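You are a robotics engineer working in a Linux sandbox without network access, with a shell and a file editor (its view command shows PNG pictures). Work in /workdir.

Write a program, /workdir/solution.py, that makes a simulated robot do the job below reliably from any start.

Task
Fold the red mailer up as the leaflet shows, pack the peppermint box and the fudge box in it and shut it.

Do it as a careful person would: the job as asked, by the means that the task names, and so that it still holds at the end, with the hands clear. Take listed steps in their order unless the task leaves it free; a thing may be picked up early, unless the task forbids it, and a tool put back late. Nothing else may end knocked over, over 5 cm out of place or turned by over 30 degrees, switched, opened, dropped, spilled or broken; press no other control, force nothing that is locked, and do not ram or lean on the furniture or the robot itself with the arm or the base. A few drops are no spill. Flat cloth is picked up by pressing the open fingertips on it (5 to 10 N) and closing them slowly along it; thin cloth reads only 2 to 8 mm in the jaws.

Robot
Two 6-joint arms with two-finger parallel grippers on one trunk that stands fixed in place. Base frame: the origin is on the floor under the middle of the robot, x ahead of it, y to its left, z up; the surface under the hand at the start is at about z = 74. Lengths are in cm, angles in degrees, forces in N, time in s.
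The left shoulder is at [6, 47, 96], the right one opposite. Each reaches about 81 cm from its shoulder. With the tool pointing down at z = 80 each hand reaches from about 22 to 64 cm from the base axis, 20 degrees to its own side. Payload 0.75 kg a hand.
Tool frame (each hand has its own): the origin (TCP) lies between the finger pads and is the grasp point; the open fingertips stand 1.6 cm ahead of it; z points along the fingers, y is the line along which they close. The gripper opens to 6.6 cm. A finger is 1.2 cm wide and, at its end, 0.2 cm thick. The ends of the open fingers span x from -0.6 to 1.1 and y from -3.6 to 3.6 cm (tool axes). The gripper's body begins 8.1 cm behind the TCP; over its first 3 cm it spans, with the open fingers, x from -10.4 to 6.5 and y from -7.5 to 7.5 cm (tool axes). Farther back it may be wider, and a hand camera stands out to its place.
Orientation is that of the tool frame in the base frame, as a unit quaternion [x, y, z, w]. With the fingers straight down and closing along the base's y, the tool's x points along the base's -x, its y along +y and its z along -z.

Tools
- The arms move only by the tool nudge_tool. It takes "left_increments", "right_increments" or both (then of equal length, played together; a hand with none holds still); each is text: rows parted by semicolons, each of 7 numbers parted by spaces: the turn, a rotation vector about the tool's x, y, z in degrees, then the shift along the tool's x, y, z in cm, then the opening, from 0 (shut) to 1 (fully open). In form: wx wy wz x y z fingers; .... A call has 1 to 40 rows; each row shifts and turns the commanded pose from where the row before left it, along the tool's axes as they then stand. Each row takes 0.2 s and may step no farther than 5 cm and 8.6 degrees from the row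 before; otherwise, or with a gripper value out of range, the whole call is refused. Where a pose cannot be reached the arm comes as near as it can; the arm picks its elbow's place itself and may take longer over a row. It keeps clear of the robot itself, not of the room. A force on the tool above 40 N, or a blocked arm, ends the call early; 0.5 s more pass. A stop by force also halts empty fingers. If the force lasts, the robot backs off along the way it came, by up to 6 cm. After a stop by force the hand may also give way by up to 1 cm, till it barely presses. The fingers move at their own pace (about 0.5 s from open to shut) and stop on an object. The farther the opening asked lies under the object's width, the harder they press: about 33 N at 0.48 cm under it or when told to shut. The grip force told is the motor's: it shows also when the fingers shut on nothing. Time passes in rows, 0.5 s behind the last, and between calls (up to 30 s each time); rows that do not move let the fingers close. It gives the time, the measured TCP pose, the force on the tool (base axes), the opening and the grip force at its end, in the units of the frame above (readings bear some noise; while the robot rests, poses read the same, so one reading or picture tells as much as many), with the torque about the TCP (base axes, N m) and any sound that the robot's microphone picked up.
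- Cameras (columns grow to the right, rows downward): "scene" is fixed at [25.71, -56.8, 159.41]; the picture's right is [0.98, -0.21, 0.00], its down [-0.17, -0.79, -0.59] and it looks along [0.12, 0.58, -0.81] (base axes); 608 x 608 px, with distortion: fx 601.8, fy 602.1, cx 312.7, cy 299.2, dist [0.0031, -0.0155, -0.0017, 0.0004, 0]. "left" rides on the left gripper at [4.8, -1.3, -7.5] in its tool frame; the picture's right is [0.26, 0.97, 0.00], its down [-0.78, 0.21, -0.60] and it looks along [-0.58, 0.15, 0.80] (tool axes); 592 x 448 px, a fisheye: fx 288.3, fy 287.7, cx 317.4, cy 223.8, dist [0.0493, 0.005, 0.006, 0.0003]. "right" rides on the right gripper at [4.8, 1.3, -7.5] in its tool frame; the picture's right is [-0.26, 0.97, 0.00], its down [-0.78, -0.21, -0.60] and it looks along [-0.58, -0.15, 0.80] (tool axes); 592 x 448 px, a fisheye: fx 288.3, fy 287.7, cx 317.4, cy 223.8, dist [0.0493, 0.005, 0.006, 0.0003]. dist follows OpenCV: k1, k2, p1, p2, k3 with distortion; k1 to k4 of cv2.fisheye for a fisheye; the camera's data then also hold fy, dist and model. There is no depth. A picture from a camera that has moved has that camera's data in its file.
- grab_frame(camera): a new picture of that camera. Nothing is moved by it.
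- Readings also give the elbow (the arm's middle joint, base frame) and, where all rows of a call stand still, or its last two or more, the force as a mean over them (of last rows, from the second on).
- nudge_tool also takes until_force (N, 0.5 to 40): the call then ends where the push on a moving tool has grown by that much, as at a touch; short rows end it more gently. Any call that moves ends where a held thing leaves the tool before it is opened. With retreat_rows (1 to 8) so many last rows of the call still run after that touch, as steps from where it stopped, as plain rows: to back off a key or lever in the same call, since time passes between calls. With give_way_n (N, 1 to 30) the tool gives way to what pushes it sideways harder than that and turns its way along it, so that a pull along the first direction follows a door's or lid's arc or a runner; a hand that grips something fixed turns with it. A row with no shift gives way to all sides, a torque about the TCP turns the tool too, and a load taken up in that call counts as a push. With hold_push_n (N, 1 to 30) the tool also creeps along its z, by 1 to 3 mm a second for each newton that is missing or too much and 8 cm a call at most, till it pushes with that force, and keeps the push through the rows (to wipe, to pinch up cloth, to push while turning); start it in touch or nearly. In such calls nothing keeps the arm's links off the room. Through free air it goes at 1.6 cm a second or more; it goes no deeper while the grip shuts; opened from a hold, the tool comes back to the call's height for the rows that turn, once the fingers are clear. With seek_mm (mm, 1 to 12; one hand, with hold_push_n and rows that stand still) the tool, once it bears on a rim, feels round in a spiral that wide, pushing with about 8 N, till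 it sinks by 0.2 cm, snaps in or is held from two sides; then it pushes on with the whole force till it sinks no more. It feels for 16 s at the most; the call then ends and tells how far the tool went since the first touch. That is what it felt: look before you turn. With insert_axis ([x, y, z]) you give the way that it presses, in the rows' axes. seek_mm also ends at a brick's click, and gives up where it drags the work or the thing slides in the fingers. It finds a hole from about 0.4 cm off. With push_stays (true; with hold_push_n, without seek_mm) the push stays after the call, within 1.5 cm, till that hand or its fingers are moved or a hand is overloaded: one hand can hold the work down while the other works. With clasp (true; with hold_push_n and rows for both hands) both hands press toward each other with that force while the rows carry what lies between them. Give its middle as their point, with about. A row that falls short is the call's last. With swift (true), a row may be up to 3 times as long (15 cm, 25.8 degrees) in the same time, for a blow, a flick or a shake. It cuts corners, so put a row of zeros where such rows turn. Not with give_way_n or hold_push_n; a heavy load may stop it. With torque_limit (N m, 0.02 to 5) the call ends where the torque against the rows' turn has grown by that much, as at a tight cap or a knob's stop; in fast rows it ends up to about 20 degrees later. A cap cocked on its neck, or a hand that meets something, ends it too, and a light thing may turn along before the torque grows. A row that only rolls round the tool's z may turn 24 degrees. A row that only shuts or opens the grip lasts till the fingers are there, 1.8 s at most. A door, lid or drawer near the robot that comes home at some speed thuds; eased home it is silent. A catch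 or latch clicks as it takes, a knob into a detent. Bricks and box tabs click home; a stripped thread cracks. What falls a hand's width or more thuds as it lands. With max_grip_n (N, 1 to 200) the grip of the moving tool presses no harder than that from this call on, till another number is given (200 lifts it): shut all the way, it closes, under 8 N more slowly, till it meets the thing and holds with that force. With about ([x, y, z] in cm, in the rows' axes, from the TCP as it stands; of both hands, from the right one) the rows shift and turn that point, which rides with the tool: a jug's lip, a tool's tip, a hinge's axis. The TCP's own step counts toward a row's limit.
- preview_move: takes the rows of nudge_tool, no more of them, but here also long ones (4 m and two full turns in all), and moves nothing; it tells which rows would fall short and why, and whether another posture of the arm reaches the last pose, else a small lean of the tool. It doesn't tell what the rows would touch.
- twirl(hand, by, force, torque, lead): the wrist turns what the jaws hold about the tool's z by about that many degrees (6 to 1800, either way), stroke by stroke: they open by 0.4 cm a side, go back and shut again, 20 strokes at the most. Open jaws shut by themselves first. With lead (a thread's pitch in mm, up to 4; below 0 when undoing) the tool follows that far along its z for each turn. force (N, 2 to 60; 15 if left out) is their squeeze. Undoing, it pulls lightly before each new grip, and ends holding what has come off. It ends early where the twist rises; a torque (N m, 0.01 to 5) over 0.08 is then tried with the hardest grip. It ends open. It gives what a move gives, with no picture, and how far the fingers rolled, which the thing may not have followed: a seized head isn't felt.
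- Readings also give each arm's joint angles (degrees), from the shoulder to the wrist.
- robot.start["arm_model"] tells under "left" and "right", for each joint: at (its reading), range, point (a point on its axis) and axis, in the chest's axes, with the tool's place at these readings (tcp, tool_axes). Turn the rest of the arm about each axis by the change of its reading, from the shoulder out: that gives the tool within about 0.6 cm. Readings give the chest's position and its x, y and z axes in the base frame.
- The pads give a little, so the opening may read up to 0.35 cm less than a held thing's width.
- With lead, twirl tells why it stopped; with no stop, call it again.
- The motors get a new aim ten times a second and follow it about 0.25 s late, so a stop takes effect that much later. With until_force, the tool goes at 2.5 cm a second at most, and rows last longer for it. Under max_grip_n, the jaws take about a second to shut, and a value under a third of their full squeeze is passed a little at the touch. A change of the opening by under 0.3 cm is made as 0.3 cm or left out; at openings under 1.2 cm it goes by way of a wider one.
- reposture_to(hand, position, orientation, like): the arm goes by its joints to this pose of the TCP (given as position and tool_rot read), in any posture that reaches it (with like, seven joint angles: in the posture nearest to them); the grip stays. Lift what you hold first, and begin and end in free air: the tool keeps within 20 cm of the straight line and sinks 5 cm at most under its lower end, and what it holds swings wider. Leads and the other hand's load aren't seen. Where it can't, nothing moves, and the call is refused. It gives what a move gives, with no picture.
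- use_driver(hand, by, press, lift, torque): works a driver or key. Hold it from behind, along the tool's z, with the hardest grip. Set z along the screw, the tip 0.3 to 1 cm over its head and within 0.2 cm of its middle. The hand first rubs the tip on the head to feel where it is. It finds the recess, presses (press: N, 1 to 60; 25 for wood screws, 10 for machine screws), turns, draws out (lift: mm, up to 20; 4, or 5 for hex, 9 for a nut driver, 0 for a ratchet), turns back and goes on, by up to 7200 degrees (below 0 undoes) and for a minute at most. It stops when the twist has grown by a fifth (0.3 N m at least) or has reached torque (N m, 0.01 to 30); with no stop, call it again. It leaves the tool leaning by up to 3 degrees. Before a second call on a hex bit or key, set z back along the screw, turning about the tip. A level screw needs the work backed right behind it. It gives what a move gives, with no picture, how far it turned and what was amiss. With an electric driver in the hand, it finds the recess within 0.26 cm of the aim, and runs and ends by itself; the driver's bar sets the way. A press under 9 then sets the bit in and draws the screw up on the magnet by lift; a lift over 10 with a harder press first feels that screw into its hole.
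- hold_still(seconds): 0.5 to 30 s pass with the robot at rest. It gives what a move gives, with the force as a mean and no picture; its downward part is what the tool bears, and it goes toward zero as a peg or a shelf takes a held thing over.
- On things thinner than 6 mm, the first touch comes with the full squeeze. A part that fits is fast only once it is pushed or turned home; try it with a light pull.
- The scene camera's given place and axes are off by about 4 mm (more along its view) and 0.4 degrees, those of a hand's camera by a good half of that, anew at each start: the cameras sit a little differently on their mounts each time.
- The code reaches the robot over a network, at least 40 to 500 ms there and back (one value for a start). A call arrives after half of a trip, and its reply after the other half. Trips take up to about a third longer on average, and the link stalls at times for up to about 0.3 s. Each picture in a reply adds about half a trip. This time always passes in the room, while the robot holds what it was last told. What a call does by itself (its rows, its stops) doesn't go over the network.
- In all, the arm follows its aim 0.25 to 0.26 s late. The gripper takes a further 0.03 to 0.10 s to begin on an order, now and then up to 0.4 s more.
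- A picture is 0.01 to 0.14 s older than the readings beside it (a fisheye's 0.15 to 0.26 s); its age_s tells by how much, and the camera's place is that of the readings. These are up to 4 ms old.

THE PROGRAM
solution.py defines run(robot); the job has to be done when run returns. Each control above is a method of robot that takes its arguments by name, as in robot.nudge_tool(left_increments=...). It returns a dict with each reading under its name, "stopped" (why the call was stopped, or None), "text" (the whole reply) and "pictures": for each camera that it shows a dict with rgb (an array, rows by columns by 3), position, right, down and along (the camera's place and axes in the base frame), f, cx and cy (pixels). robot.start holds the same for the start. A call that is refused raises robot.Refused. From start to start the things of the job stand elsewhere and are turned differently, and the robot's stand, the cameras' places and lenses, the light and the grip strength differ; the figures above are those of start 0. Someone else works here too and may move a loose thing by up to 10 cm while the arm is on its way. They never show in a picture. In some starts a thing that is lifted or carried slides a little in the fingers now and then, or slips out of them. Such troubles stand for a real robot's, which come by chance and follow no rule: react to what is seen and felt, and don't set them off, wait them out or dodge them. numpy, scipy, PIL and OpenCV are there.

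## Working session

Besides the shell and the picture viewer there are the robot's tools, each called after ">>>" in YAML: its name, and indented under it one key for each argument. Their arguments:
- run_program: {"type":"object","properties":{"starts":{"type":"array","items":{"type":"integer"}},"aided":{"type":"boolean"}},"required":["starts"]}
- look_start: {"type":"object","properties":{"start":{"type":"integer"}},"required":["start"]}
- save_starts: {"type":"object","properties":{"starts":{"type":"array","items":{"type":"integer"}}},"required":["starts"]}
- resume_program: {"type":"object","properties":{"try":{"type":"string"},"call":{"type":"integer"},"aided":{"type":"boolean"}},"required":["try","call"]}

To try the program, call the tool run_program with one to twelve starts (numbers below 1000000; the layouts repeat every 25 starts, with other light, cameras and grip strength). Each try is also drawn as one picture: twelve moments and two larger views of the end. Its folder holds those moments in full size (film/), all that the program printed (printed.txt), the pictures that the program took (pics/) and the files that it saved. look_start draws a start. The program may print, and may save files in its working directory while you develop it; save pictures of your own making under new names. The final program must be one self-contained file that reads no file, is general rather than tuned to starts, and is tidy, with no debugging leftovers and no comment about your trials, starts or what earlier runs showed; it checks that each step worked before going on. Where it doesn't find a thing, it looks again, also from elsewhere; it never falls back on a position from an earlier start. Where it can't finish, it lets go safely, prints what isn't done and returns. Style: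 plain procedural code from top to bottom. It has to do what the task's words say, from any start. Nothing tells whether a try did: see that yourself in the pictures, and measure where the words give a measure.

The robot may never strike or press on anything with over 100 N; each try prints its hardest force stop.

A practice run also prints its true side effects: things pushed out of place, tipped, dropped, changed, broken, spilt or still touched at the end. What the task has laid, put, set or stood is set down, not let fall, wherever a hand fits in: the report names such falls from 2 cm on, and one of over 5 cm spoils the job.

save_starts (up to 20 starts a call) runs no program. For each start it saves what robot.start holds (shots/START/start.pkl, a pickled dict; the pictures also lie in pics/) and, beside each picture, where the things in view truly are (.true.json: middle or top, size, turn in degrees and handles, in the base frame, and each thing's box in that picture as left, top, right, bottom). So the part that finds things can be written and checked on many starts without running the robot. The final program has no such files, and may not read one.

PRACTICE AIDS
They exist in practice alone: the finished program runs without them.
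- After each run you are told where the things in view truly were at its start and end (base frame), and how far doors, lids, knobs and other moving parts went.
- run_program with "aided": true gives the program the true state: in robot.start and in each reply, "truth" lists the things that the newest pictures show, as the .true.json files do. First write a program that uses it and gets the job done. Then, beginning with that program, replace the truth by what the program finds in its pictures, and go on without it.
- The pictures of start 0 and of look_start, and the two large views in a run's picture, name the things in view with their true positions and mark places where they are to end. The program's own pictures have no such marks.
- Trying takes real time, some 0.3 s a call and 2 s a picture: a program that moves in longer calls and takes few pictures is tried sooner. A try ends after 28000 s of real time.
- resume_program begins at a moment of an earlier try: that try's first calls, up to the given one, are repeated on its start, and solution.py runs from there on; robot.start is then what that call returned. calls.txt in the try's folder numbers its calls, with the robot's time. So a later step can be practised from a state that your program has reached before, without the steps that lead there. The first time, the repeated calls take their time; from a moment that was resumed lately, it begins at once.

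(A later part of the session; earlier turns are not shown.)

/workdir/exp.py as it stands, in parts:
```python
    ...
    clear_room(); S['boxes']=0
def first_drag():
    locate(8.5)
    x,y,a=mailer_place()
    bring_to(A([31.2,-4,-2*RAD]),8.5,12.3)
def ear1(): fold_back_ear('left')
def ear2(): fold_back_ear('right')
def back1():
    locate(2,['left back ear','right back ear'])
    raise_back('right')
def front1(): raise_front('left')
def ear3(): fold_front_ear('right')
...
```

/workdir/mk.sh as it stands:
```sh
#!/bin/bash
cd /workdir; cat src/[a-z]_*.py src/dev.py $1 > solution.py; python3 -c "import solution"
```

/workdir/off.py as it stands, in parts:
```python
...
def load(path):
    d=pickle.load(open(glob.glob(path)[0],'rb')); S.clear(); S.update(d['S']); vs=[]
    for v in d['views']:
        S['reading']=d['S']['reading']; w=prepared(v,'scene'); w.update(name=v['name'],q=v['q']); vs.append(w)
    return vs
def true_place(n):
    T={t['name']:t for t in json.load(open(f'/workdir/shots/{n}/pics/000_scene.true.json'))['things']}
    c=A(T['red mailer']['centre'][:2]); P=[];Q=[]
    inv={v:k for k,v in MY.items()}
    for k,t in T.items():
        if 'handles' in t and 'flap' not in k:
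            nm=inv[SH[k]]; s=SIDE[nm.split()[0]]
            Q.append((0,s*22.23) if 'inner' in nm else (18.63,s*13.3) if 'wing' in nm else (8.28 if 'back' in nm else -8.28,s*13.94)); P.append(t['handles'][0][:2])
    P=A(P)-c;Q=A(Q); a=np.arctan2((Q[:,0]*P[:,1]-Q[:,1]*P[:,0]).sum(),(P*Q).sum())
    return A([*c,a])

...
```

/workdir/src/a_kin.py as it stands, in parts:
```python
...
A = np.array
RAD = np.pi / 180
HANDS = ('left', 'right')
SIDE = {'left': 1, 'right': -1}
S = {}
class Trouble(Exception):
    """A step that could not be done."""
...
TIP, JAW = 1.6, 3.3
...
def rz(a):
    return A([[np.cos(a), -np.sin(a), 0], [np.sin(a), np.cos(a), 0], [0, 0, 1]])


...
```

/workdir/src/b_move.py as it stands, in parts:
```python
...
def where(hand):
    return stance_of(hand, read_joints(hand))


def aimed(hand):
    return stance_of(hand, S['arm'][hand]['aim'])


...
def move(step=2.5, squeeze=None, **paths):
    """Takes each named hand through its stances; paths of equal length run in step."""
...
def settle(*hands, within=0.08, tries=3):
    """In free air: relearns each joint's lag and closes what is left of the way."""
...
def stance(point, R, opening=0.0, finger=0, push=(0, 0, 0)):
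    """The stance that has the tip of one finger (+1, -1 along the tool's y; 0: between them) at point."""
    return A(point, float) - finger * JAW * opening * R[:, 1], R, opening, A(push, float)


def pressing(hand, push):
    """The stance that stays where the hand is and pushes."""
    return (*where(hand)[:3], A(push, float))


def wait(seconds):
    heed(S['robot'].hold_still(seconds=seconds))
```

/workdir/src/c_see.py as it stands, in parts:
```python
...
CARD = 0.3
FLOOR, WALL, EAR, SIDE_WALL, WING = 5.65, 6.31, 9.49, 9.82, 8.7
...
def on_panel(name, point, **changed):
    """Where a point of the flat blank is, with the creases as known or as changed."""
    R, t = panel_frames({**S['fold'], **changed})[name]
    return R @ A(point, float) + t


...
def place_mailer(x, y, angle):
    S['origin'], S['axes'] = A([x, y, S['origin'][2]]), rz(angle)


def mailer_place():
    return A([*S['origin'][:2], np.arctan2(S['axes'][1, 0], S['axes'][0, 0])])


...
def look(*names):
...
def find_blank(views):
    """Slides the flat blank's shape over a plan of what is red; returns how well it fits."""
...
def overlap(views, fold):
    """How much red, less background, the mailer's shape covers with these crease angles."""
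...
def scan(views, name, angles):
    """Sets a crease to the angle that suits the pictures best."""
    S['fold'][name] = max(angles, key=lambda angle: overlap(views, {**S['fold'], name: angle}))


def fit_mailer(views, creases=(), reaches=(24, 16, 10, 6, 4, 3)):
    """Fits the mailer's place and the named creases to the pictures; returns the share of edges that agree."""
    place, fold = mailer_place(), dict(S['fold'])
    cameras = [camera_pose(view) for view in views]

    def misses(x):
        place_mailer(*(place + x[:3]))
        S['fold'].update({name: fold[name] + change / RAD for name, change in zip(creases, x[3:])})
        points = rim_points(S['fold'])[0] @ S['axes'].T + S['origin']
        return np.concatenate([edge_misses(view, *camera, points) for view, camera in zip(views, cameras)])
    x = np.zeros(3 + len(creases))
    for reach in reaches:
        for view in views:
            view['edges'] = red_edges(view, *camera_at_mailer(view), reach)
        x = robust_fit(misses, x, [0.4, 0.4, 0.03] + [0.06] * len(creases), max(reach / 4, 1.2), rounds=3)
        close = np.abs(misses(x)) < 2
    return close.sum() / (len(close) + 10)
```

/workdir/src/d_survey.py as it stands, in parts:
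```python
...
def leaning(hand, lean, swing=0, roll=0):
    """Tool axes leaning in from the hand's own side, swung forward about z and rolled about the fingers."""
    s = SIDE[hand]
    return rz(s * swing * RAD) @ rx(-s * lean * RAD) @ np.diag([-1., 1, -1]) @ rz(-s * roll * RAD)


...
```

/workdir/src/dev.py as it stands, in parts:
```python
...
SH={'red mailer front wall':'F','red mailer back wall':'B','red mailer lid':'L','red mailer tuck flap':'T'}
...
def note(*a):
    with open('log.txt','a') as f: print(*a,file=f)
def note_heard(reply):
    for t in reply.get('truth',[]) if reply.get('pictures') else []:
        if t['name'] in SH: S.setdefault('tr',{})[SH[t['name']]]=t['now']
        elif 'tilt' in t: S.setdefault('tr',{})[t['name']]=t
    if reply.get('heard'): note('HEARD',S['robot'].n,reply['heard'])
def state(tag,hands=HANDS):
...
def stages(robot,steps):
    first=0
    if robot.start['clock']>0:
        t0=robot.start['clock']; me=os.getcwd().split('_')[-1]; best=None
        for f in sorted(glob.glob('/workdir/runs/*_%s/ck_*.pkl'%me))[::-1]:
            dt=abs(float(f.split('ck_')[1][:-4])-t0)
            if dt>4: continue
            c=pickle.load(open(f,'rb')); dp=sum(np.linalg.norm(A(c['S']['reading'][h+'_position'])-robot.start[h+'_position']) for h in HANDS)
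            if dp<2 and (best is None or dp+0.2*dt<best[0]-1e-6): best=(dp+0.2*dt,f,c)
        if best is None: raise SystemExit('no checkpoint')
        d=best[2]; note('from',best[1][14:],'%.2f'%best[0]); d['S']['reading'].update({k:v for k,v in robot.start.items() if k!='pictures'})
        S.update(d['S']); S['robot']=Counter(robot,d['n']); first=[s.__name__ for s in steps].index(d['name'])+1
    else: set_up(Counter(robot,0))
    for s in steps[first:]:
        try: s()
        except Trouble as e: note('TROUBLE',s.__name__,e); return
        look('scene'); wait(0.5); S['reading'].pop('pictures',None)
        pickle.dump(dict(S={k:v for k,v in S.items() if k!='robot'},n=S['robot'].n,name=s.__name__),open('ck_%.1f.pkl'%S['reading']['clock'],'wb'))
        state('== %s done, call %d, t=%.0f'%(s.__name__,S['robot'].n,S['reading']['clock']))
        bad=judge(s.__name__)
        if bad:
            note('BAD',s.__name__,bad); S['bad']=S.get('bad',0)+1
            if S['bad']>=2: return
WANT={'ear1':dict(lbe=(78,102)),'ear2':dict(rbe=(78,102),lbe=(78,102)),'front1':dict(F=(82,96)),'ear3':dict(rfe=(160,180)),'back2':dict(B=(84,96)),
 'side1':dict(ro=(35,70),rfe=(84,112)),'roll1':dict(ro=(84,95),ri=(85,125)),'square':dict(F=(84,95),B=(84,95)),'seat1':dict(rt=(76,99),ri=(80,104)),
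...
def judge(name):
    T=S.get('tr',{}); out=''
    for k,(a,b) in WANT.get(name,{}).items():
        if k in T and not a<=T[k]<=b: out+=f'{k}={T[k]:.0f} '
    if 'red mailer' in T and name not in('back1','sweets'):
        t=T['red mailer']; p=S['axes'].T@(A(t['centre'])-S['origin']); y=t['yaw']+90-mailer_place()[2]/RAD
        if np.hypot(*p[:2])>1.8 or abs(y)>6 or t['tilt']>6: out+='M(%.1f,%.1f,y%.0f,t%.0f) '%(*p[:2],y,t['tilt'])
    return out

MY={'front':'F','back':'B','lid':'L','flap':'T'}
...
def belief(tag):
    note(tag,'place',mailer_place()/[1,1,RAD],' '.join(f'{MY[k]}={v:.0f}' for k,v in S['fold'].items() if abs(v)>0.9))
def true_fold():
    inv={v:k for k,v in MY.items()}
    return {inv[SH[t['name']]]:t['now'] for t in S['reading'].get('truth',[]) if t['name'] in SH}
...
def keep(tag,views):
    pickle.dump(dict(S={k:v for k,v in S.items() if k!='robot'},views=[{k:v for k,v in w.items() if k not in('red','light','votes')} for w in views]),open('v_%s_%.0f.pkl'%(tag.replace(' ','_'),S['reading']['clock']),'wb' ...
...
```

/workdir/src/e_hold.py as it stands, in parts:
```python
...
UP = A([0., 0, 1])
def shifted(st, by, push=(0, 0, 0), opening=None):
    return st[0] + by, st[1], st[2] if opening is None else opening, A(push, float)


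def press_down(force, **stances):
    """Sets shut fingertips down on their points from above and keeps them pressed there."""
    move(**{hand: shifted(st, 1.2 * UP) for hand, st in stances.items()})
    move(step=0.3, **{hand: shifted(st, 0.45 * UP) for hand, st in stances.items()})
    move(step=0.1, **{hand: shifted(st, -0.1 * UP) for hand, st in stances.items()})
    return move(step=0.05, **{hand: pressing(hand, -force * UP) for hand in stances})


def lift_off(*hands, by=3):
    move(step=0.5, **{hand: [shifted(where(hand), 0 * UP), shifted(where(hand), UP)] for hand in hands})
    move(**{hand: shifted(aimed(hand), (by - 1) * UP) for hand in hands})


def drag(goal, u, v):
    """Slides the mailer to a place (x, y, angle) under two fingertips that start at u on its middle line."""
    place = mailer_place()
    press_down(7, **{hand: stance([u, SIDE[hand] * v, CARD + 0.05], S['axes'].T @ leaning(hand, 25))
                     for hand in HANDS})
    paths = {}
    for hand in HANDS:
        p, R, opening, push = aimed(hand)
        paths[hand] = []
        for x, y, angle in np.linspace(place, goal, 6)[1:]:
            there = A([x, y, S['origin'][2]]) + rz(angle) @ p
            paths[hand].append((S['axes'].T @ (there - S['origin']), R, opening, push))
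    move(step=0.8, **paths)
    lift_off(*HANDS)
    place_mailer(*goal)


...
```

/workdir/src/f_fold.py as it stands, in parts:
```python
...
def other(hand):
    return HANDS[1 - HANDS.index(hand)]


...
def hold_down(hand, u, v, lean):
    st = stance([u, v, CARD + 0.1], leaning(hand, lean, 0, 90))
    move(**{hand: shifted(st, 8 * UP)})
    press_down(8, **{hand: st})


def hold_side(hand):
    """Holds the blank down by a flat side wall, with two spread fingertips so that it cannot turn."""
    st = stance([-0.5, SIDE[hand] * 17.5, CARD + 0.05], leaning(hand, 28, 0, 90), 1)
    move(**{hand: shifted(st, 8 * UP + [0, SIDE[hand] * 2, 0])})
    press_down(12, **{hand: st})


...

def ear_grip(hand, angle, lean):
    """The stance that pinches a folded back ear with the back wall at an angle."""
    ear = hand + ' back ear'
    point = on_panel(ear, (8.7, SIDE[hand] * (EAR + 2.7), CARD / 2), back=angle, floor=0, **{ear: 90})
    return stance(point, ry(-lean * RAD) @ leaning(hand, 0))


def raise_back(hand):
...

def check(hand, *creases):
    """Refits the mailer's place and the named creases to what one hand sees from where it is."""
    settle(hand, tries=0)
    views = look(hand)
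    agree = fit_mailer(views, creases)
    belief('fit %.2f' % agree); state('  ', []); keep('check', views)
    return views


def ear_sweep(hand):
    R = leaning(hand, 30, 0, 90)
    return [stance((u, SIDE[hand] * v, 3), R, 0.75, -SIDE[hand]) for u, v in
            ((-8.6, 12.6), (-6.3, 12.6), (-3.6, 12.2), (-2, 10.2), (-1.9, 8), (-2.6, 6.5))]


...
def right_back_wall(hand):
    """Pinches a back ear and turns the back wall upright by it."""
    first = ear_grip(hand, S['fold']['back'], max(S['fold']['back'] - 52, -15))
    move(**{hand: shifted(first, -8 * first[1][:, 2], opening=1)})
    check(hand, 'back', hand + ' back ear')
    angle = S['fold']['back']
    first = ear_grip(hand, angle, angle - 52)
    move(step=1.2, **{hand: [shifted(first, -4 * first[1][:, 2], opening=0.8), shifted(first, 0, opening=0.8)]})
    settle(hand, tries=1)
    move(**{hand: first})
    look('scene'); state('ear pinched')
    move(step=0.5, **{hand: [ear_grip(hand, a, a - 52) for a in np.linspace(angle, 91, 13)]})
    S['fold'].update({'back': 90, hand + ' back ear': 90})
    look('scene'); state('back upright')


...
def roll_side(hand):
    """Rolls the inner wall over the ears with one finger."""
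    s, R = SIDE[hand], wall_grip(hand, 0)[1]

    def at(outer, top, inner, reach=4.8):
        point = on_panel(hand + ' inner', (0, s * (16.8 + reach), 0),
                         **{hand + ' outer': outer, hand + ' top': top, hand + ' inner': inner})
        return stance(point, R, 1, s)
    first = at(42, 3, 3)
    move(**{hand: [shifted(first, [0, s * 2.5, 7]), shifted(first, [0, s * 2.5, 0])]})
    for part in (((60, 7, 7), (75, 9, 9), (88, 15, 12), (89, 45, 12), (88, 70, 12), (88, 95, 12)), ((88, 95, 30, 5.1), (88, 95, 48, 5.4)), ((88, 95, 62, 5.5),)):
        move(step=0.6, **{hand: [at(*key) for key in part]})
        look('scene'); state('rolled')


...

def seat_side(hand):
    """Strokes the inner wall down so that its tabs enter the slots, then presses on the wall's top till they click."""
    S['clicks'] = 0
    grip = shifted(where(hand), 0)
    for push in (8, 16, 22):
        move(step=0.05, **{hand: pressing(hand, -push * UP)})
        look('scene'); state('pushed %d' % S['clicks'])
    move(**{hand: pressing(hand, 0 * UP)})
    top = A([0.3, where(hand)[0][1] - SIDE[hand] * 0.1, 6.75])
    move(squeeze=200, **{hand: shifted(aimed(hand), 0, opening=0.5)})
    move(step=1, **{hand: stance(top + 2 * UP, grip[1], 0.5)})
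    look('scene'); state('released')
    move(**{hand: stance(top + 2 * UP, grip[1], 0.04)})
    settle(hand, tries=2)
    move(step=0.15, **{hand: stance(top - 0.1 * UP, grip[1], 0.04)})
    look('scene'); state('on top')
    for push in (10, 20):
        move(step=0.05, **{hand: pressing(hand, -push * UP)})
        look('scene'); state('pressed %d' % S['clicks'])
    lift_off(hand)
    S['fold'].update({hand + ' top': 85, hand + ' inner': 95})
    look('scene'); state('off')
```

```bash
cd /workdir && sed -n '/== side1/,/== seat1/p' runs/061_start3/log.txt | grep -v '^ODD\|^stop' | sed 's/lbe=[0-9]* //; s/rbe=[0-9]* //; s/lfe=[-0-9]* //; s/|l [^|]*|/|/' | cut -c1-130; echo;  sed -n '/== side1/,/== seat1/p' runs/061_start13/log.txt | grep -v '^ODD\|^stop' | sed 's/lbe=[0-9]* //; s/rbe=[0-9]* //; s/lfe=[-0-9]* //; s/|l [^|]*|/|/' | cut -c1-130
```

```text
== side1 done, call 303, t=544 M(0.2,0.3,0.5,y1,t3) B=87 F=85 ri=1 rt=8 |r -1.7,-21.3,16.4 e0.3,-0.2,0.5 f8 
BAD side1 ro=90 
rolled M(0.1,0.3,0.4,y1,t3) B=87 rfe=103 ri=32 ro=91 rt=80 |r 0.2,-8.5,5.3 e0.2,-0.5,-0.0 f9 
rolled M(0.1,0.3,0.4,y1,t3) B=87 F=86 rfe=92 ri=51 ro=90 rt=96 |r 0.1,-9.6,2.1 e0.1,-0.4,-0.2 f6 
rolled M(0.1,0.3,0.4,y1,t3) B=87 rfe=90 ri=63 ro=89 rt=97 |r 0.1,-10.6,1.3 e0.1,-0.3,-0.2 f12 
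drawn 0 M(0.1,0.2,0.4,y1,t3) B=87 F=86 rfe=89 ri=62 ro=89 rt=96 |r 0.4,-9.4,1.4 e0.4,0.0,0.2 f13 
drawn 1 M(0.2,0.2,0.4,y1,t3) B=87 F=85 rfe=90 ri=78 ro=89 rt=86 |r 0.5,-9.1,1.4 e0.5,-0.1,0.2 f16 
drawn 0 M(0.3,0.3,0.4,y1,t3) B=87 F=85 rfe=89 ri=94 ro=89 rt=76 |r 0.6,-9.4,1.3 e-0.0,0.0,0.0 f4 
drawn 0 M(0.2,0.5,0.4,y-0,t3) B=87 F=85 rfe=90 ri=108 ro=90 rt=70 |r 0.2,-9.6,1.3 e0.0,-0.0,0.0 f2 
drawn 27 M(0.3,0.6,0.4,y1,t3) B=86 F=85 rfe=90 ri=111 ro=90 rt=69 |r 0.4,-9.6,1.3 e0.4,-0.6,0.1 f18 w0.84 
pinched 27 0.84 M(0.3,0.6,0.4,y1,t2) B=86 F=85 rfe=90 ri=111 ro=90 rt=69 |r 0.4,-9.6,1.3 e0.4,-0.6,0.1 f16 w0.84 
== roll1 done, call 334, t=584 M(0.3,0.6,0.4,y1,t2) B=86 F=85 rfe=90 ri=111 ro=90 rt=69 |r 0.4,-9.6,1.3 e0.4,-0.6,0.1 f15 w0.84 
fit 0.70 place [35.9   2.54 14.25] F=83 B=81 rfe=90 ro=90 rt=70 ri=110
   M(0.1,0.8,0.4,y1,t2) B=82 F=85 rfe=90 ri=111 ro=90 rt=69 
front pushed M(0.5,0.9,0.3,y-2,t1) B=82 F=91 rfe=90 ri=111 ro=90 rt=69 |r 0.2,-9.3,1.2 e0.2,0.2,0.0 f10 w0.84 
fit 0.55 place [35.91  3.09 11.51] F=90 B=84 rfe=90 ro=90 rt=70 ri=110
   M(0.2,0.4,0.3,y1,t1) B=82 F=91 rfe=90 ri=111 ro=90 rt=69 
ear pinched M(0.1,0.4,0.2,y1,t1) B=82 F=91 rfe=90 ri=110 ro=90 rt=70 |r 0.5,-9.8,1.1 e0.2,0.2,-0.1 f5 w0.84 
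back upright M(-0.0,0.5,0.2,y2,t1) B=89 F=91 rfe=90 ri=110 ro=90 rt=70 |r 0.5,-9.7,1.1 e0.2,0.3,-0.1 f4 w0.82 
== square done, call 359, t=616 M(-0.0,0.5,0.2,y2,t1) B=89 F=91 rfe=90 ri=110 ro=90 rt=70 |r 0.5,-9.7,1.1 e0.2,0.3,-0.1 f4 w0.82 
pushed 0 M(-0.0,0.5,0.2,y2,t0) B=90 F=91 rfe=90 ri=109 ro=90 rt=72 |r 0.5,-9.7,1.0 e0.0,0.0,-0.1 f15 w0.84 
pushed 0 M(-0.1,0.5,0.2,y2,t0) B=90 F=91 rfe=90 ri=107 ro=90 rt=73 |r 0.5,-9.7,1.0 e0.0,0.0,-0.0 f23 w0.84 
pushed 0 M(-0.1,0.5,0.2,y2,t0) B=90 F=91 rfe=90 ri=105 ro=90 rt=75 |r 0.5,-9.7,1.0 e-0.0,-0.0,-0.0 f25 w0.84 
released M(-0.1,0.5,0.1,y2,t0) B=90 rfe=90 ri=103 ro=90 rt=76 |r 0.6,-9.5,9.2 e0.3,0.1,0.4 f9 
HEARD 377 click, click
on top M(-0.1,0.5,0.1,y2,t0) B=90 rfe=90 ri=99 ro=90 rt=81 |r 0.5,-9.8,6.8 e0.2,-0.2,0.2 f8 w0.27 
pressed 2 M(-0.0,0.5,0.1,y2,t0) B=90 rfe=90 ri=97 ro=90 rt=82 |r 0.5,-9.9,6.8 e0.0,-0.0,-0.1 f14 w0.29 
pressed 2 M(-0.1,0.5,0.1,y2,t0) B=90 rfe=90 ri=89 ro=90 rt=91 |r 0.5,-9.8,6.7 e-0.0,0.1,-0.1 f23 w0.29 
off M(-0.0,0.5,0.1,y2,t0) B=90 rfe=90 ri=89 ro=90 rt=90 |r 0.5,-9.7,9.7 e-0.1,0.1,0.0 f7 w0.27 
== seat1 done, call 392, t=648 M(-0.0,0.5,0.1,y2,t0) B=90 rfe=90 ri=89 ro=90 rt=90 |r 0.5,-9.6,9.8 e-0.1,0.2,0.1 f7 w0.27 

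== side1 done, call 278, t=520 M(-0.8,-0.4,0.1,y-1,t0) B=90 F=84 lt=1 ri=1 rt=6 |r -2.0,-21.2,15.9 e-0.0,-0.2,0.1 f8 
BAD side1 ro=91 
rolled M(-0.7,-0.4,0.1,y-1,t0) B=90 lt=1 rfe=103 ri=14 ro=91 rt=85 |r 0.5,-7.8,5.9 e0.5,0.2,0.6 f8 
rolled M(-0.7,-0.4,0.1,y-1,t0) B=90 lt=1 rfe=94 ri=43 ro=90 rt=91 |r 0.5,-8.8,2.8 e0.5,0.3,0.5 f6 
rolled M(-0.7,-0.4,0.1,y-1,t0) B=90 lt=1 rfe=92 ri=54 ro=90 rt=93 |r 0.5,-9.8,2.0 e0.5,0.4,0.5 f10 
drawn 0 M(-0.7,-0.5,0.1,y-0,t0) B=90 F=85 rfe=90 ri=61 ro=89 rt=94 |r 0.3,-9.0,1.6 e0.3,0.3,0.4 f16 
drawn 3 M(-0.7,-0.5,0.1,y-0,t0) B=90 F=85 rfe=90 ri=66 ro=90 rt=95 |r 0.3,-9.0,1.6 e0.3,0.0,0.4 f18 
drawn 14 M(-0.6,-0.5,0.1,y-0,t0) B=90 F=85 rfe=91 ri=80 ro=90 rt=85 |r 0.4,-9.1,1.6 e0.4,-0.1,0.4 f16 w2.25 
drawn 17 M(-0.5,-0.4,0.1,y-0,t0) B=90 F=85 rfe=91 ri=98 ro=90 rt=73 |r 0.6,-9.3,1.6 e0.6,-0.3,0.4 f11 w1.66 
drawn 25 M(-0.4,-0.2,0.1,y-0,t0) B=90 rfe=90 ri=110 ro=90 rt=70 |r 0.6,-9.5,1.6 e0.6,-0.5,0.4 f12 w0.85 
pinched 25 0.83 M(-0.4,-0.2,0.1,y-0,t0) B=90 rfe=90 ri=110 ro=90 rt=70 |r 0.6,-9.5,1.6 e0.6,-0.5,0.4 f11 w0.83 
== roll1 done, call 309, t=559 M(-0.4,-0.1,0.1,y-0,t0) B=90 rfe=90 ri=110 ro=90 rt=70 |r 0.6,-9.5,1.6 e0.6,-0.5,0.4 f13 w0.83 
fit 0.88 place [35.98  2.32 13.81] F=83 B=83 rfe=90 ro=90 rt=70 ri=110
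   M(-0.6,-0.1,0.1,y-1,t0) B=82 F=85 rfe=90 ri=110 ro=90 rt=70 
front pushed M(-0.0,-0.1,0.1,y-3,t0) B=82 F=91 rfe=90 ri=110 ro=90 rt=70 |r 0.6,-9.5,1.6 e0.7,0.1,0.4 f9 w0.83 
fit 0.90 place [36.52  2.63 11.94] F=90 B=82 rfe=90 ro=90 rt=70 ri=110
   M(-0.7,-0.3,0.1,y-1,t0) B=82 F=91 rfe=90 ri=110 ro=90 rt=70 
ear pinched M(-0.7,-0.3,0.1,y-1,t0) B=82 F=91 rfe=90 ri=110 ro=90 rt=70 |r 0.3,-9.6,1.6 e0.7,0.1,0.4 f5 w0.83 
back upright M(-0.8,-0.2,0.1,y-1,t0) B=91 rfe=90 ri=110 ro=90 rt=70 |r 0.2,-9.5,1.6 e0.6,0.2,0.4 f5 w0.83 
== square done, call 334, t=591 M(-0.8,-0.2,0.1,y-1,t0) B=91 rfe=90 ri=110 ro=90 rt=70 |r 0.2,-9.5,1.6 e0.6,0.2,0.4 f4 w0.83 
pushed 0 M(-0.8,-0.2,0.1,y0,t0) B=91 rfe=90 ri=110 ro=90 rt=70 |r 0.3,-9.5,1.6 e0.1,0.1,0.0 f22 w0.83 
pushed 0 M(-0.8,-0.2,0.1,y0,t0) B=91 rfe=90 ri=110 ro=90 rt=70 |r 0.3,-9.5,1.6 e0.0,0.0,0.0 f23 w0.83 
pushed 0 M(-0.8,-0.2,0.1,y0,t0) B=91 rfe=90 ri=109 ro=90 rt=71 |r 0.3,-9.5,1.6 e0.0,-0.0,0.0 f24 w0.83 
released M(-0.5,-0.1,0.1,y1,t0) B=91 rfe=88 ri=63 ro=52 rt=53 |r 0.6,-9.1,8.8 e0.3,0.2,0.0 f8 
on top M(-0.5,-0.1,0.1,y1,t0) B=91 rfe=88 ri=64 ro=52 rt=54 |r 0.3,-9.4,6.7 e0.0,-0.2,0.0 f8 w0.25 
pressed 0 M(-0.5,-0.1,0.1,y1,t0) B=91 rfe=87 ri=65 ro=51 rt=54 |r 0.4,-9.5,6.6 e0.0,-0.1,-0.0 f17 w0.27 
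pressed 0 M(-0.5,-0.1,0.1,y1,t0) B=91 rfe=85 ri=66 ro=50 rt=53 |r 0.4,-9.6,6.6 e0.0,-0.1,-0.0 f22 w0.27 
off M(-0.5,-0.1,0.1,y1,t0) B=91 rfe=86 ri=66 ro=50 rt=53 |r 0.4,-9.5,9.8 e0.1,0.1,0.2 f7 w0.25 
== seat1 done, call 367, t=623 M(-0.5,-0.1,0.1,y1,t0) B=91 rfe=86 ri=66 ro=50 rt=53 |r 0.5,-9.5,9.9 e0.2,0.1,0.3 f8 w0.25 
```

```bash
cd /workdir && python3 - <<'E'
s=open('src/c_see.py').read()
s=s.replace('''def fit_mailer(views''','''def fit_roughly(views, creases=()):
    """Shifts and turns the mailer, and bends the named creases, step by step while its shape covers more red."""
    place, fold = mailer_place(), dict(S['fold'])

    def score(x):
        place_mailer(*(place + x[:3] * [1, 1, 3 * RAD]))
        S['fold'].update({name: fold[name] + 5 * change for name, change in zip(creases, x[3:])})
        return overlap(views, S['fold']) - 12 * x @ x
    x = np.zeros(3 + len(creases))
    best = score(x)
    for size in (2, 1, 0.5, 0.25):
        for _ in range(8):
            before = best
            for change in np.vstack([np.eye(len(x)), -np.eye(len(x))]) * size:
                tried = score(x + change)
                if tried > best:
                    best, x = tried, x + change
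            if best == before:
                break
    score(x)


def fit_mailer(views''')
open('src/c_see.py','w').write(s)
E
./mk.sh exp.py; cat > t_fit.py <<'E'
from off import *
import time,sys
rng=np.random.default_rng(0)
def err():
    t=[t for t in S['reading']['truth'] if t['name']=='red mailer']
    if not t: return A([9,9,9.])
    t=t[0]; return A([*(S['axes'].T@(A(t['centre'])-S['origin']))[:2],t['yaw']+90-mailer_place()[2]/RAD])
for f in sorted(glob.glob(sys.argv[1]),key=lambda f:(f.split('/')[1],float(f.split('_')[-1][:-4]))):
    vs=load(f); p0=mailer_place(); f0=dict(S['fold']); tf=true_fold(); e0=err()
    cre=[k for k in ('front','back','lid') if f0[k]>10 ]
    out=[]
    for i in range(3):
        place_mailer(*(p0+rng.uniform(-1,1,3)*[3,3,10*RAD]*(i>0))); S['fold'].update(f0)
        t=time.time(); fit_roughly(vs,cre); e1=err(); a=fit_mailer(vs,cre,(10,6,4,3)); out.append('%.1f,%.1f,%.0f (%.2f)'%(*err(),a))
    print(f[5:].replace('_start',':'),'%.1f,%.1f,%.0f |'%tuple(e0),' '.join(out),'%.1fs'%(time.time()-t),' '.join('%s %.0f/%.0f'%(MY[k],S['fold'][k],tf.get(k,-99)) for k in cre))
E
python3 t_fit.py 'runs/061_start*3/v_[cl]*.pkl'
```

```text
061:13/v_locate_93.pkl -0.7,0.1,-1 | -0.7,0.0,-1 (0.88) -0.7,0.1,-1 (0.88) -0.7,0.0,-1 (0.88) 0.3s 
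061:13/v_locate_114.pkl -0.7,-0.3,-0 | -0.7,-0.3,-0 (0.97) -0.7,-0.3,-0 (0.97) -0.7,-0.2,-0 (0.97) 0.3s 
061:13/v_locate_129.pkl -0.7,-0.2,-1 | -0.7,-0.2,-1 (0.97) -0.7,-0.2,-1 (0.97) -0.7,-0.2,-1 (0.97) 0.4s 
061:13/v_locate_280.pkl -0.7,-0.2,-1 | -0.7,-0.2,-1 (0.98) -0.7,-0.2,-1 (0.98) -0.7,-0.2,-1 (0.98) 0.4s 
061:13/v_check_430.pkl -0.7,-0.1,-1 | -0.7,-0.1,-1 (0.94) -0.8,-0.1,-1 (0.94) -0.8,-0.0,-1 (0.94) 0.3s F 86/86 B 31/26
061:13/v_check_455.pkl -0.6,-0.4,-1 | -0.6,-0.4,-1 (0.80) -0.6,-0.4,-1 (0.81) -0.6,-0.4,-1 (0.81) 0.3s F 86/84 B 21/26
061:13/v_check_478.pkl -0.8,-0.1,-0 | -0.8,-0.1,-0 (0.91) -0.8,-0.1,-0 (0.91) -0.9,-0.1,-0 (0.91) 0.3s F 86/84 B 91/91
061:13/v_check_566.pkl -0.6,-0.1,-1 | -0.6,-0.1,-1 (0.81) -0.6,-0.1,-1 (0.83) -1.0,-0.2,-2 (0.76) 0.3s F 77/85 B 62/82
061:13/v_check_578.pkl -0.7,-0.3,-1 | -0.7,-0.3,-1 (0.91) -0.8,-0.2,-1 (0.92) -1.0,-0.2,-2 (0.88) 0.3s F 90/91 B 83/82
061:3/v_locate_124.pkl 0.2,0.7,0 | 0.2,0.7,0 (0.97) 0.2,0.7,0 (0.97) 0.2,0.7,0 (0.97) 0.4s 
061:3/v_locate_142.pkl 0.0,0.6,1 | 0.0,0.6,1 (0.98) 0.0,0.6,1 (0.98) 0.0,0.6,1 (0.98) 0.3s 
061:3/v_locate_157.pkl 0.1,0.7,0 | 0.1,0.7,0 (0.98) 0.1,0.7,0 (0.98) 0.1,0.7,0 (0.98) 0.4s 
061:3/v_locate_305.pkl 0.1,0.6,1 | 0.1,0.6,1 (0.98) 0.1,0.6,1 (0.98) 0.1,0.6,1 (0.98) 0.3s 
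061:3/v_check_455.pkl -0.6,0.3,3 | -0.6,0.3,3 (0.89) -0.6,0.3,3 (0.82) -0.7,0.2,3 (0.90) 0.3s F 87/86 B 28/25
061:3/v_check_479.pkl 0.1,0.6,1 | 0.1,0.6,1 (0.87) 0.1,0.6,1 (0.87) 0.1,0.6,1 (0.87) 0.3s F 90/84 B 22/26
061:3/v_check_502.pkl 0.1,0.7,1 | 0.1,0.7,1 (0.86) 0.1,0.7,1 (0.86) 0.1,0.7,1 (0.86) 0.2s F 87/87 B 89/89
061:3/v_check_591.pkl 0.1,0.8,1 | 0.1,0.7,1 (0.61) -0.3,0.8,-0 (0.61) 0.1,0.8,1 (0.61) 0.3s F 83/85 B 62/82
061:3/v_check_603.pkl 0.2,0.4,1 | 0.2,0.4,2 (0.60) -1.7,1.2,-5 (0.64) 0.2,0.4,2 (0.55) 0.3s F 90/91 B 84/82
061:3/v_check_664.pkl -0.7,1.0,-2 | -0.7,1.0,-2 (0.81) -0.8,1.1,-2 (0.87) -0.7,1.1,-2 (0.81) 0.2s F 92/88 B 91/90
061:3/v_check_688.pkl -0.2,0.8,-0 | -0.1,0.8,0 (0.79) -0.2,0.9,-1 (0.78) -0.2,0.9,-0 (0.77) 0.3s F 92/90 B 90/90
```

```bash
cd /workdir && python3 - <<'E'
import re
def sub(path,a,b,cnt=1):
    s=open(path).read(); assert a in s,(path,a); open(path,'w').write(s.replace(a,b,cnt))
def between(path,a,b,new):
    s=open(path).read(); i=s.index(a); j=s.index(b,i+1) if b else len(s); open(path,'w').write(s[:i]+new+s[j:])
F='src/f_fold.py'
between(F,'def hold_side','def ear_grip','''def lift_ear(hand):
    """Bends a flat back ear up: one fingertip, set on the table, closes onto the cut edge and carries it up."""
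    outward, R = A([0., SIDE[hand], 0]), leaning(hand, 7)
    outside = stance((8.3, SIDE[hand] * 15.5, 0), R, 1, SIDE[hand])
    move(**{hand: [shifted(outside, 8 * UP), shifted(outside, 1.5 * UP)]})
    settle(hand, tries=1)
    move(step=0.3, **{hand: shifted(outside, 0.6 * UP)})
    move(step=0.1, **{hand: shifted(outside, -0.2 * UP)})
    state('down', [hand])
    move(squeeze=15, **{hand: shifted(aimed(hand), 0, opening=0)})
    state('closed', [hand])
    start, opening = where(hand)[0], max(S['reading'][hand + '_width'] / (2 * JAW) - 0.2, 0.1)
    rays = [np.cos(a) * outward + np.sin(a) * UP for a in np.linspace(0, 48, 13)[1:] * RAD]
    S['arm'][hand]['opening'] = opening
    move(step=0.16, squeeze=7, **{hand: [(start + 5.38 * (ray - outward), R, opening, -8 * ray) for ray in rays]})
    state('arc', [hand])
    move(squeeze=200, **{hand: shifted(aimed(hand), 0, opening=1)})
    move(step=1, **{hand: shifted(aimed(hand), 2.7 * outward)})


def overfold_ear(hand):
    """Goes under a lifted back ear and lays it right over, so that it springs back to upright."""
    s, ear = SIDE[hand], hand + ' back ear'

    def at(angle, r=3.9):
        point = on_panel(ear, (8.3, s * (EAR + r), 0), **{ear: angle})
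        return stance(point, leaning(hand, np.interp(angle, [50, 130], [45, 25])), 0.6, s)
    move(**{hand: [at(22, 8), at(7, 7)]})
    move(step=0.6, **{hand: [at(9, 5), at(18, 4.2)] + [at(angle) for angle in np.linspace(30, 174, 17)]})
    state('pushed')
    wait(3)
    move(step=0.8, **{hand: [at(angle) for angle in np.linspace(174, 75, 10)]})
    move(**{hand: shifted(aimed(hand), -9 * aimed(hand)[1][:, 2])})


def fold_back_ear(hand):
    ear = hand + ' back ear'
    for attempt in range(4):
        hold_down(other(hand), 8.3, -SIDE[hand] * 3, 22)
        if S['fold'][ear] < 15:
            lift_ear(hand)
        overfold_ear(hand)
        lift_off(other(hand), by=12)
        S['fold'][ear] = 100
        views = locate(3)
        scan(views, ear, [0, 10, 20, 35, 55, 100])
        if S['fold'][ear] == 100:
            return
        note('RETRY', ear, S['fold'][ear])
        bring_to(A([31.2, -4, -2 * RAD]))
    raise Trouble('the %s would not fold' % ear)


''')
between(F,'def check(','def ear_sweep','''def check(hand, *creases):
    """Refits the mailer's place and the named creases to what one hand sees from where it is."""
    settle(hand, tries=0)
    views = look(hand)
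    fit_roughly(views)
    agree = fit_mailer(views, creases)
    belief('fit %.2f' % agree); state('  ', []); keep('check', views)
    return views


''')
sub(F,"""    move(step=0.5, **{hand: [ear_grip(hand, a, a - 52) for a in np.linspace(angle, 91, 13)]})
""","""    move(step=0.5, **{hand: [ear_grip(hand, a, a - 52) for a in np.linspace(angle, 92, 13)]})
    move(step=0.1, **{hand: [shifted(aimed(hand), -0.2 * UP), shifted(aimed(hand), -0.2 * UP, -3 * UP)]})
""")
sub(F,"""    move(**{hand: [shifted(first, [0, s * 2.5, 7]), shifted(first, [0, s * 2.5, 0])]})
""","""    move(**{hand: [shifted(first, [0, s * 2.5, 7]), shifted(first, [0, s * 2.5, 0])]})
    settle(hand, tries=2)
""")
between(F,'def seat_side',None,'''def seat_side(hand):
    """Strokes the inner wall down so that its tabs enter the slots, then presses on the wall's top till they click."""
    S['clicks'] = 0
    grip = shifted(where(hand), 0)
    for squeeze, push in ((10, 12), (10, 18), (10, 24), (7, 24)):
        move(step=0.05, squeeze=squeeze, **{hand: pressing(hand, -push * UP)})
        wait(0.5)
        look('scene'); state('pushed %d g%.0f' % (S['clicks'], S['reading'][hand + '_grip_force']))
        if S['clicks'] or where(hand)[0][2] < grip[0][2] - 0.45:
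            break
    move(**{hand: pressing(hand, 0 * UP)})
    top = A([0.3, where(hand)[0][1] - SIDE[hand] * 0.1, 6.75])
    move(squeeze=200, **{hand: shifted(aimed(hand), 0, opening=0.5)})
    move(step=1, **{hand: stance(top + 2 * UP, grip[1], 0.5)})
    look('scene'); state('released')
    move(**{hand: stance(top + 2 * UP, grip[1], 0.04)})
    settle(hand, tries=2)
    move(step=0.15, **{hand: stance(top - 0.1 * UP, grip[1], 0.04)})
    for push in (10, 19):
        move(step=0.05, **{hand: pressing(hand, -push * UP)})
        look('scene'); state('pressed %d' % S['clicks'])
    lift_off(hand)
    S['fold'].update({hand + ' top': 88, hand + ' inner': 92})
    if not S['clicks']:
        raise Trouble('the %s side wall did not lock' % hand)
''')
E_='src/e_hold.py'
between(E_,'def drag',None,'''def drag(goal):
    """Slides the flat mailer to a place (x, y, angle) under two fingertips."""
    place = mailer_place()
    v = 12.3 if S['fold']['left back ear'] + S['fold']['right back ear'] < 10 else 12.5
    u = 8.5 if S['fold']['left back ear'] + S['fold']['right back ear'] < 10 else 2
    press_down(7, **{hand: stance([u, SIDE[hand] * v, CARD + 0.05], S['axes'].T @ leaning(hand, 25))
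                     for hand in HANDS})
    paths = {}
    for hand in HANDS:
        p, R, opening, push = aimed(hand)
        paths[hand] = []
        for x, y, angle in np.linspace(place, goal, 6)[1:]:
            there = A([x, y, S['origin'][2]]) + rz(angle) @ p
            paths[hand].append((S['axes'].T @ (there - S['origin']), R, opening, push))
    move(step=0.8, **paths)
    lift_off(*HANDS)
    place_mailer(*goal)


def locate(u):
    """Looks at the flat mailer from both sides and fits its place; searches anew if it is not where it was."""
    for attempt in range(3):
        move(step=3.5, **{hand: stance([u, SIDE[hand] * 13, 14], S['axes'].T @ leaning(hand, 20), 1) for hand in HANDS})
        settle(*HANDS, tries=0)
        views, before = look(*HANDS), mailer_place()
        fit_roughly(views)
        agree = fit_mailer(views)
        belief('located %.2f' % agree); state('   ', []); keep('locate', views)
        if agree > 0.8 and np.linalg.norm((mailer_place() - before)[:2]) < 4:
            return views
        if agree <= 0.8:
            find_blank(views + look('scene'))
    raise Trouble('the mailer is not to be seen')


def bring_to(goal):
    for attempt in range(4):
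        if np.all(np.abs(mailer_place() - goal) < [0.8, 1.2, 2.5 * RAD] * A(1 + attempt / 3)):
            return
        drag(goal)
        locate(6)
''')
X='exp.py'
between(X,'def first_drag','def front1','''def first_drag():
    locate(6)
    bring_to(A([31.2,-4,-2*RAD]))
def ear1(): fold_back_ear('left')
def ear2(): fold_back_ear('right')
def back1(): raise_back('right')
''')
D='src/dev.py'
between(D,'    for t in reply.get(\'truth\',[]) if','    if reply.get(\'heard\')','')
sub(D,"T=S.get('tr',{}); out=''","T={SH.get(t['name'],t['name']):t.get('now',t) for t in S['reading'].get('truth',[])}; out=''")
sub(D,"            if S['bad']>=2: return\n","            if S['bad']>=4: return\n")
sub(D,"'ear1':dict(lbe=(78,102)),'ear2':dict(rbe=(78,102),lbe=(78,102))","'ear1':dict(lbe=(84,110)),'ear2':dict(rbe=(84,110))")
E
./mk.sh exp.py; grep -h "^sight" runs/061_*/log.txt | awk '{print $4}' | tr '\n' ' '
```

```text
0.01 0.02 0.02 0.03 0.01 0.02 0.02 0.03 0.02 0.03 0.01 0.04 0.01 0.01 0.01 0.01 0.02 0.01 
```

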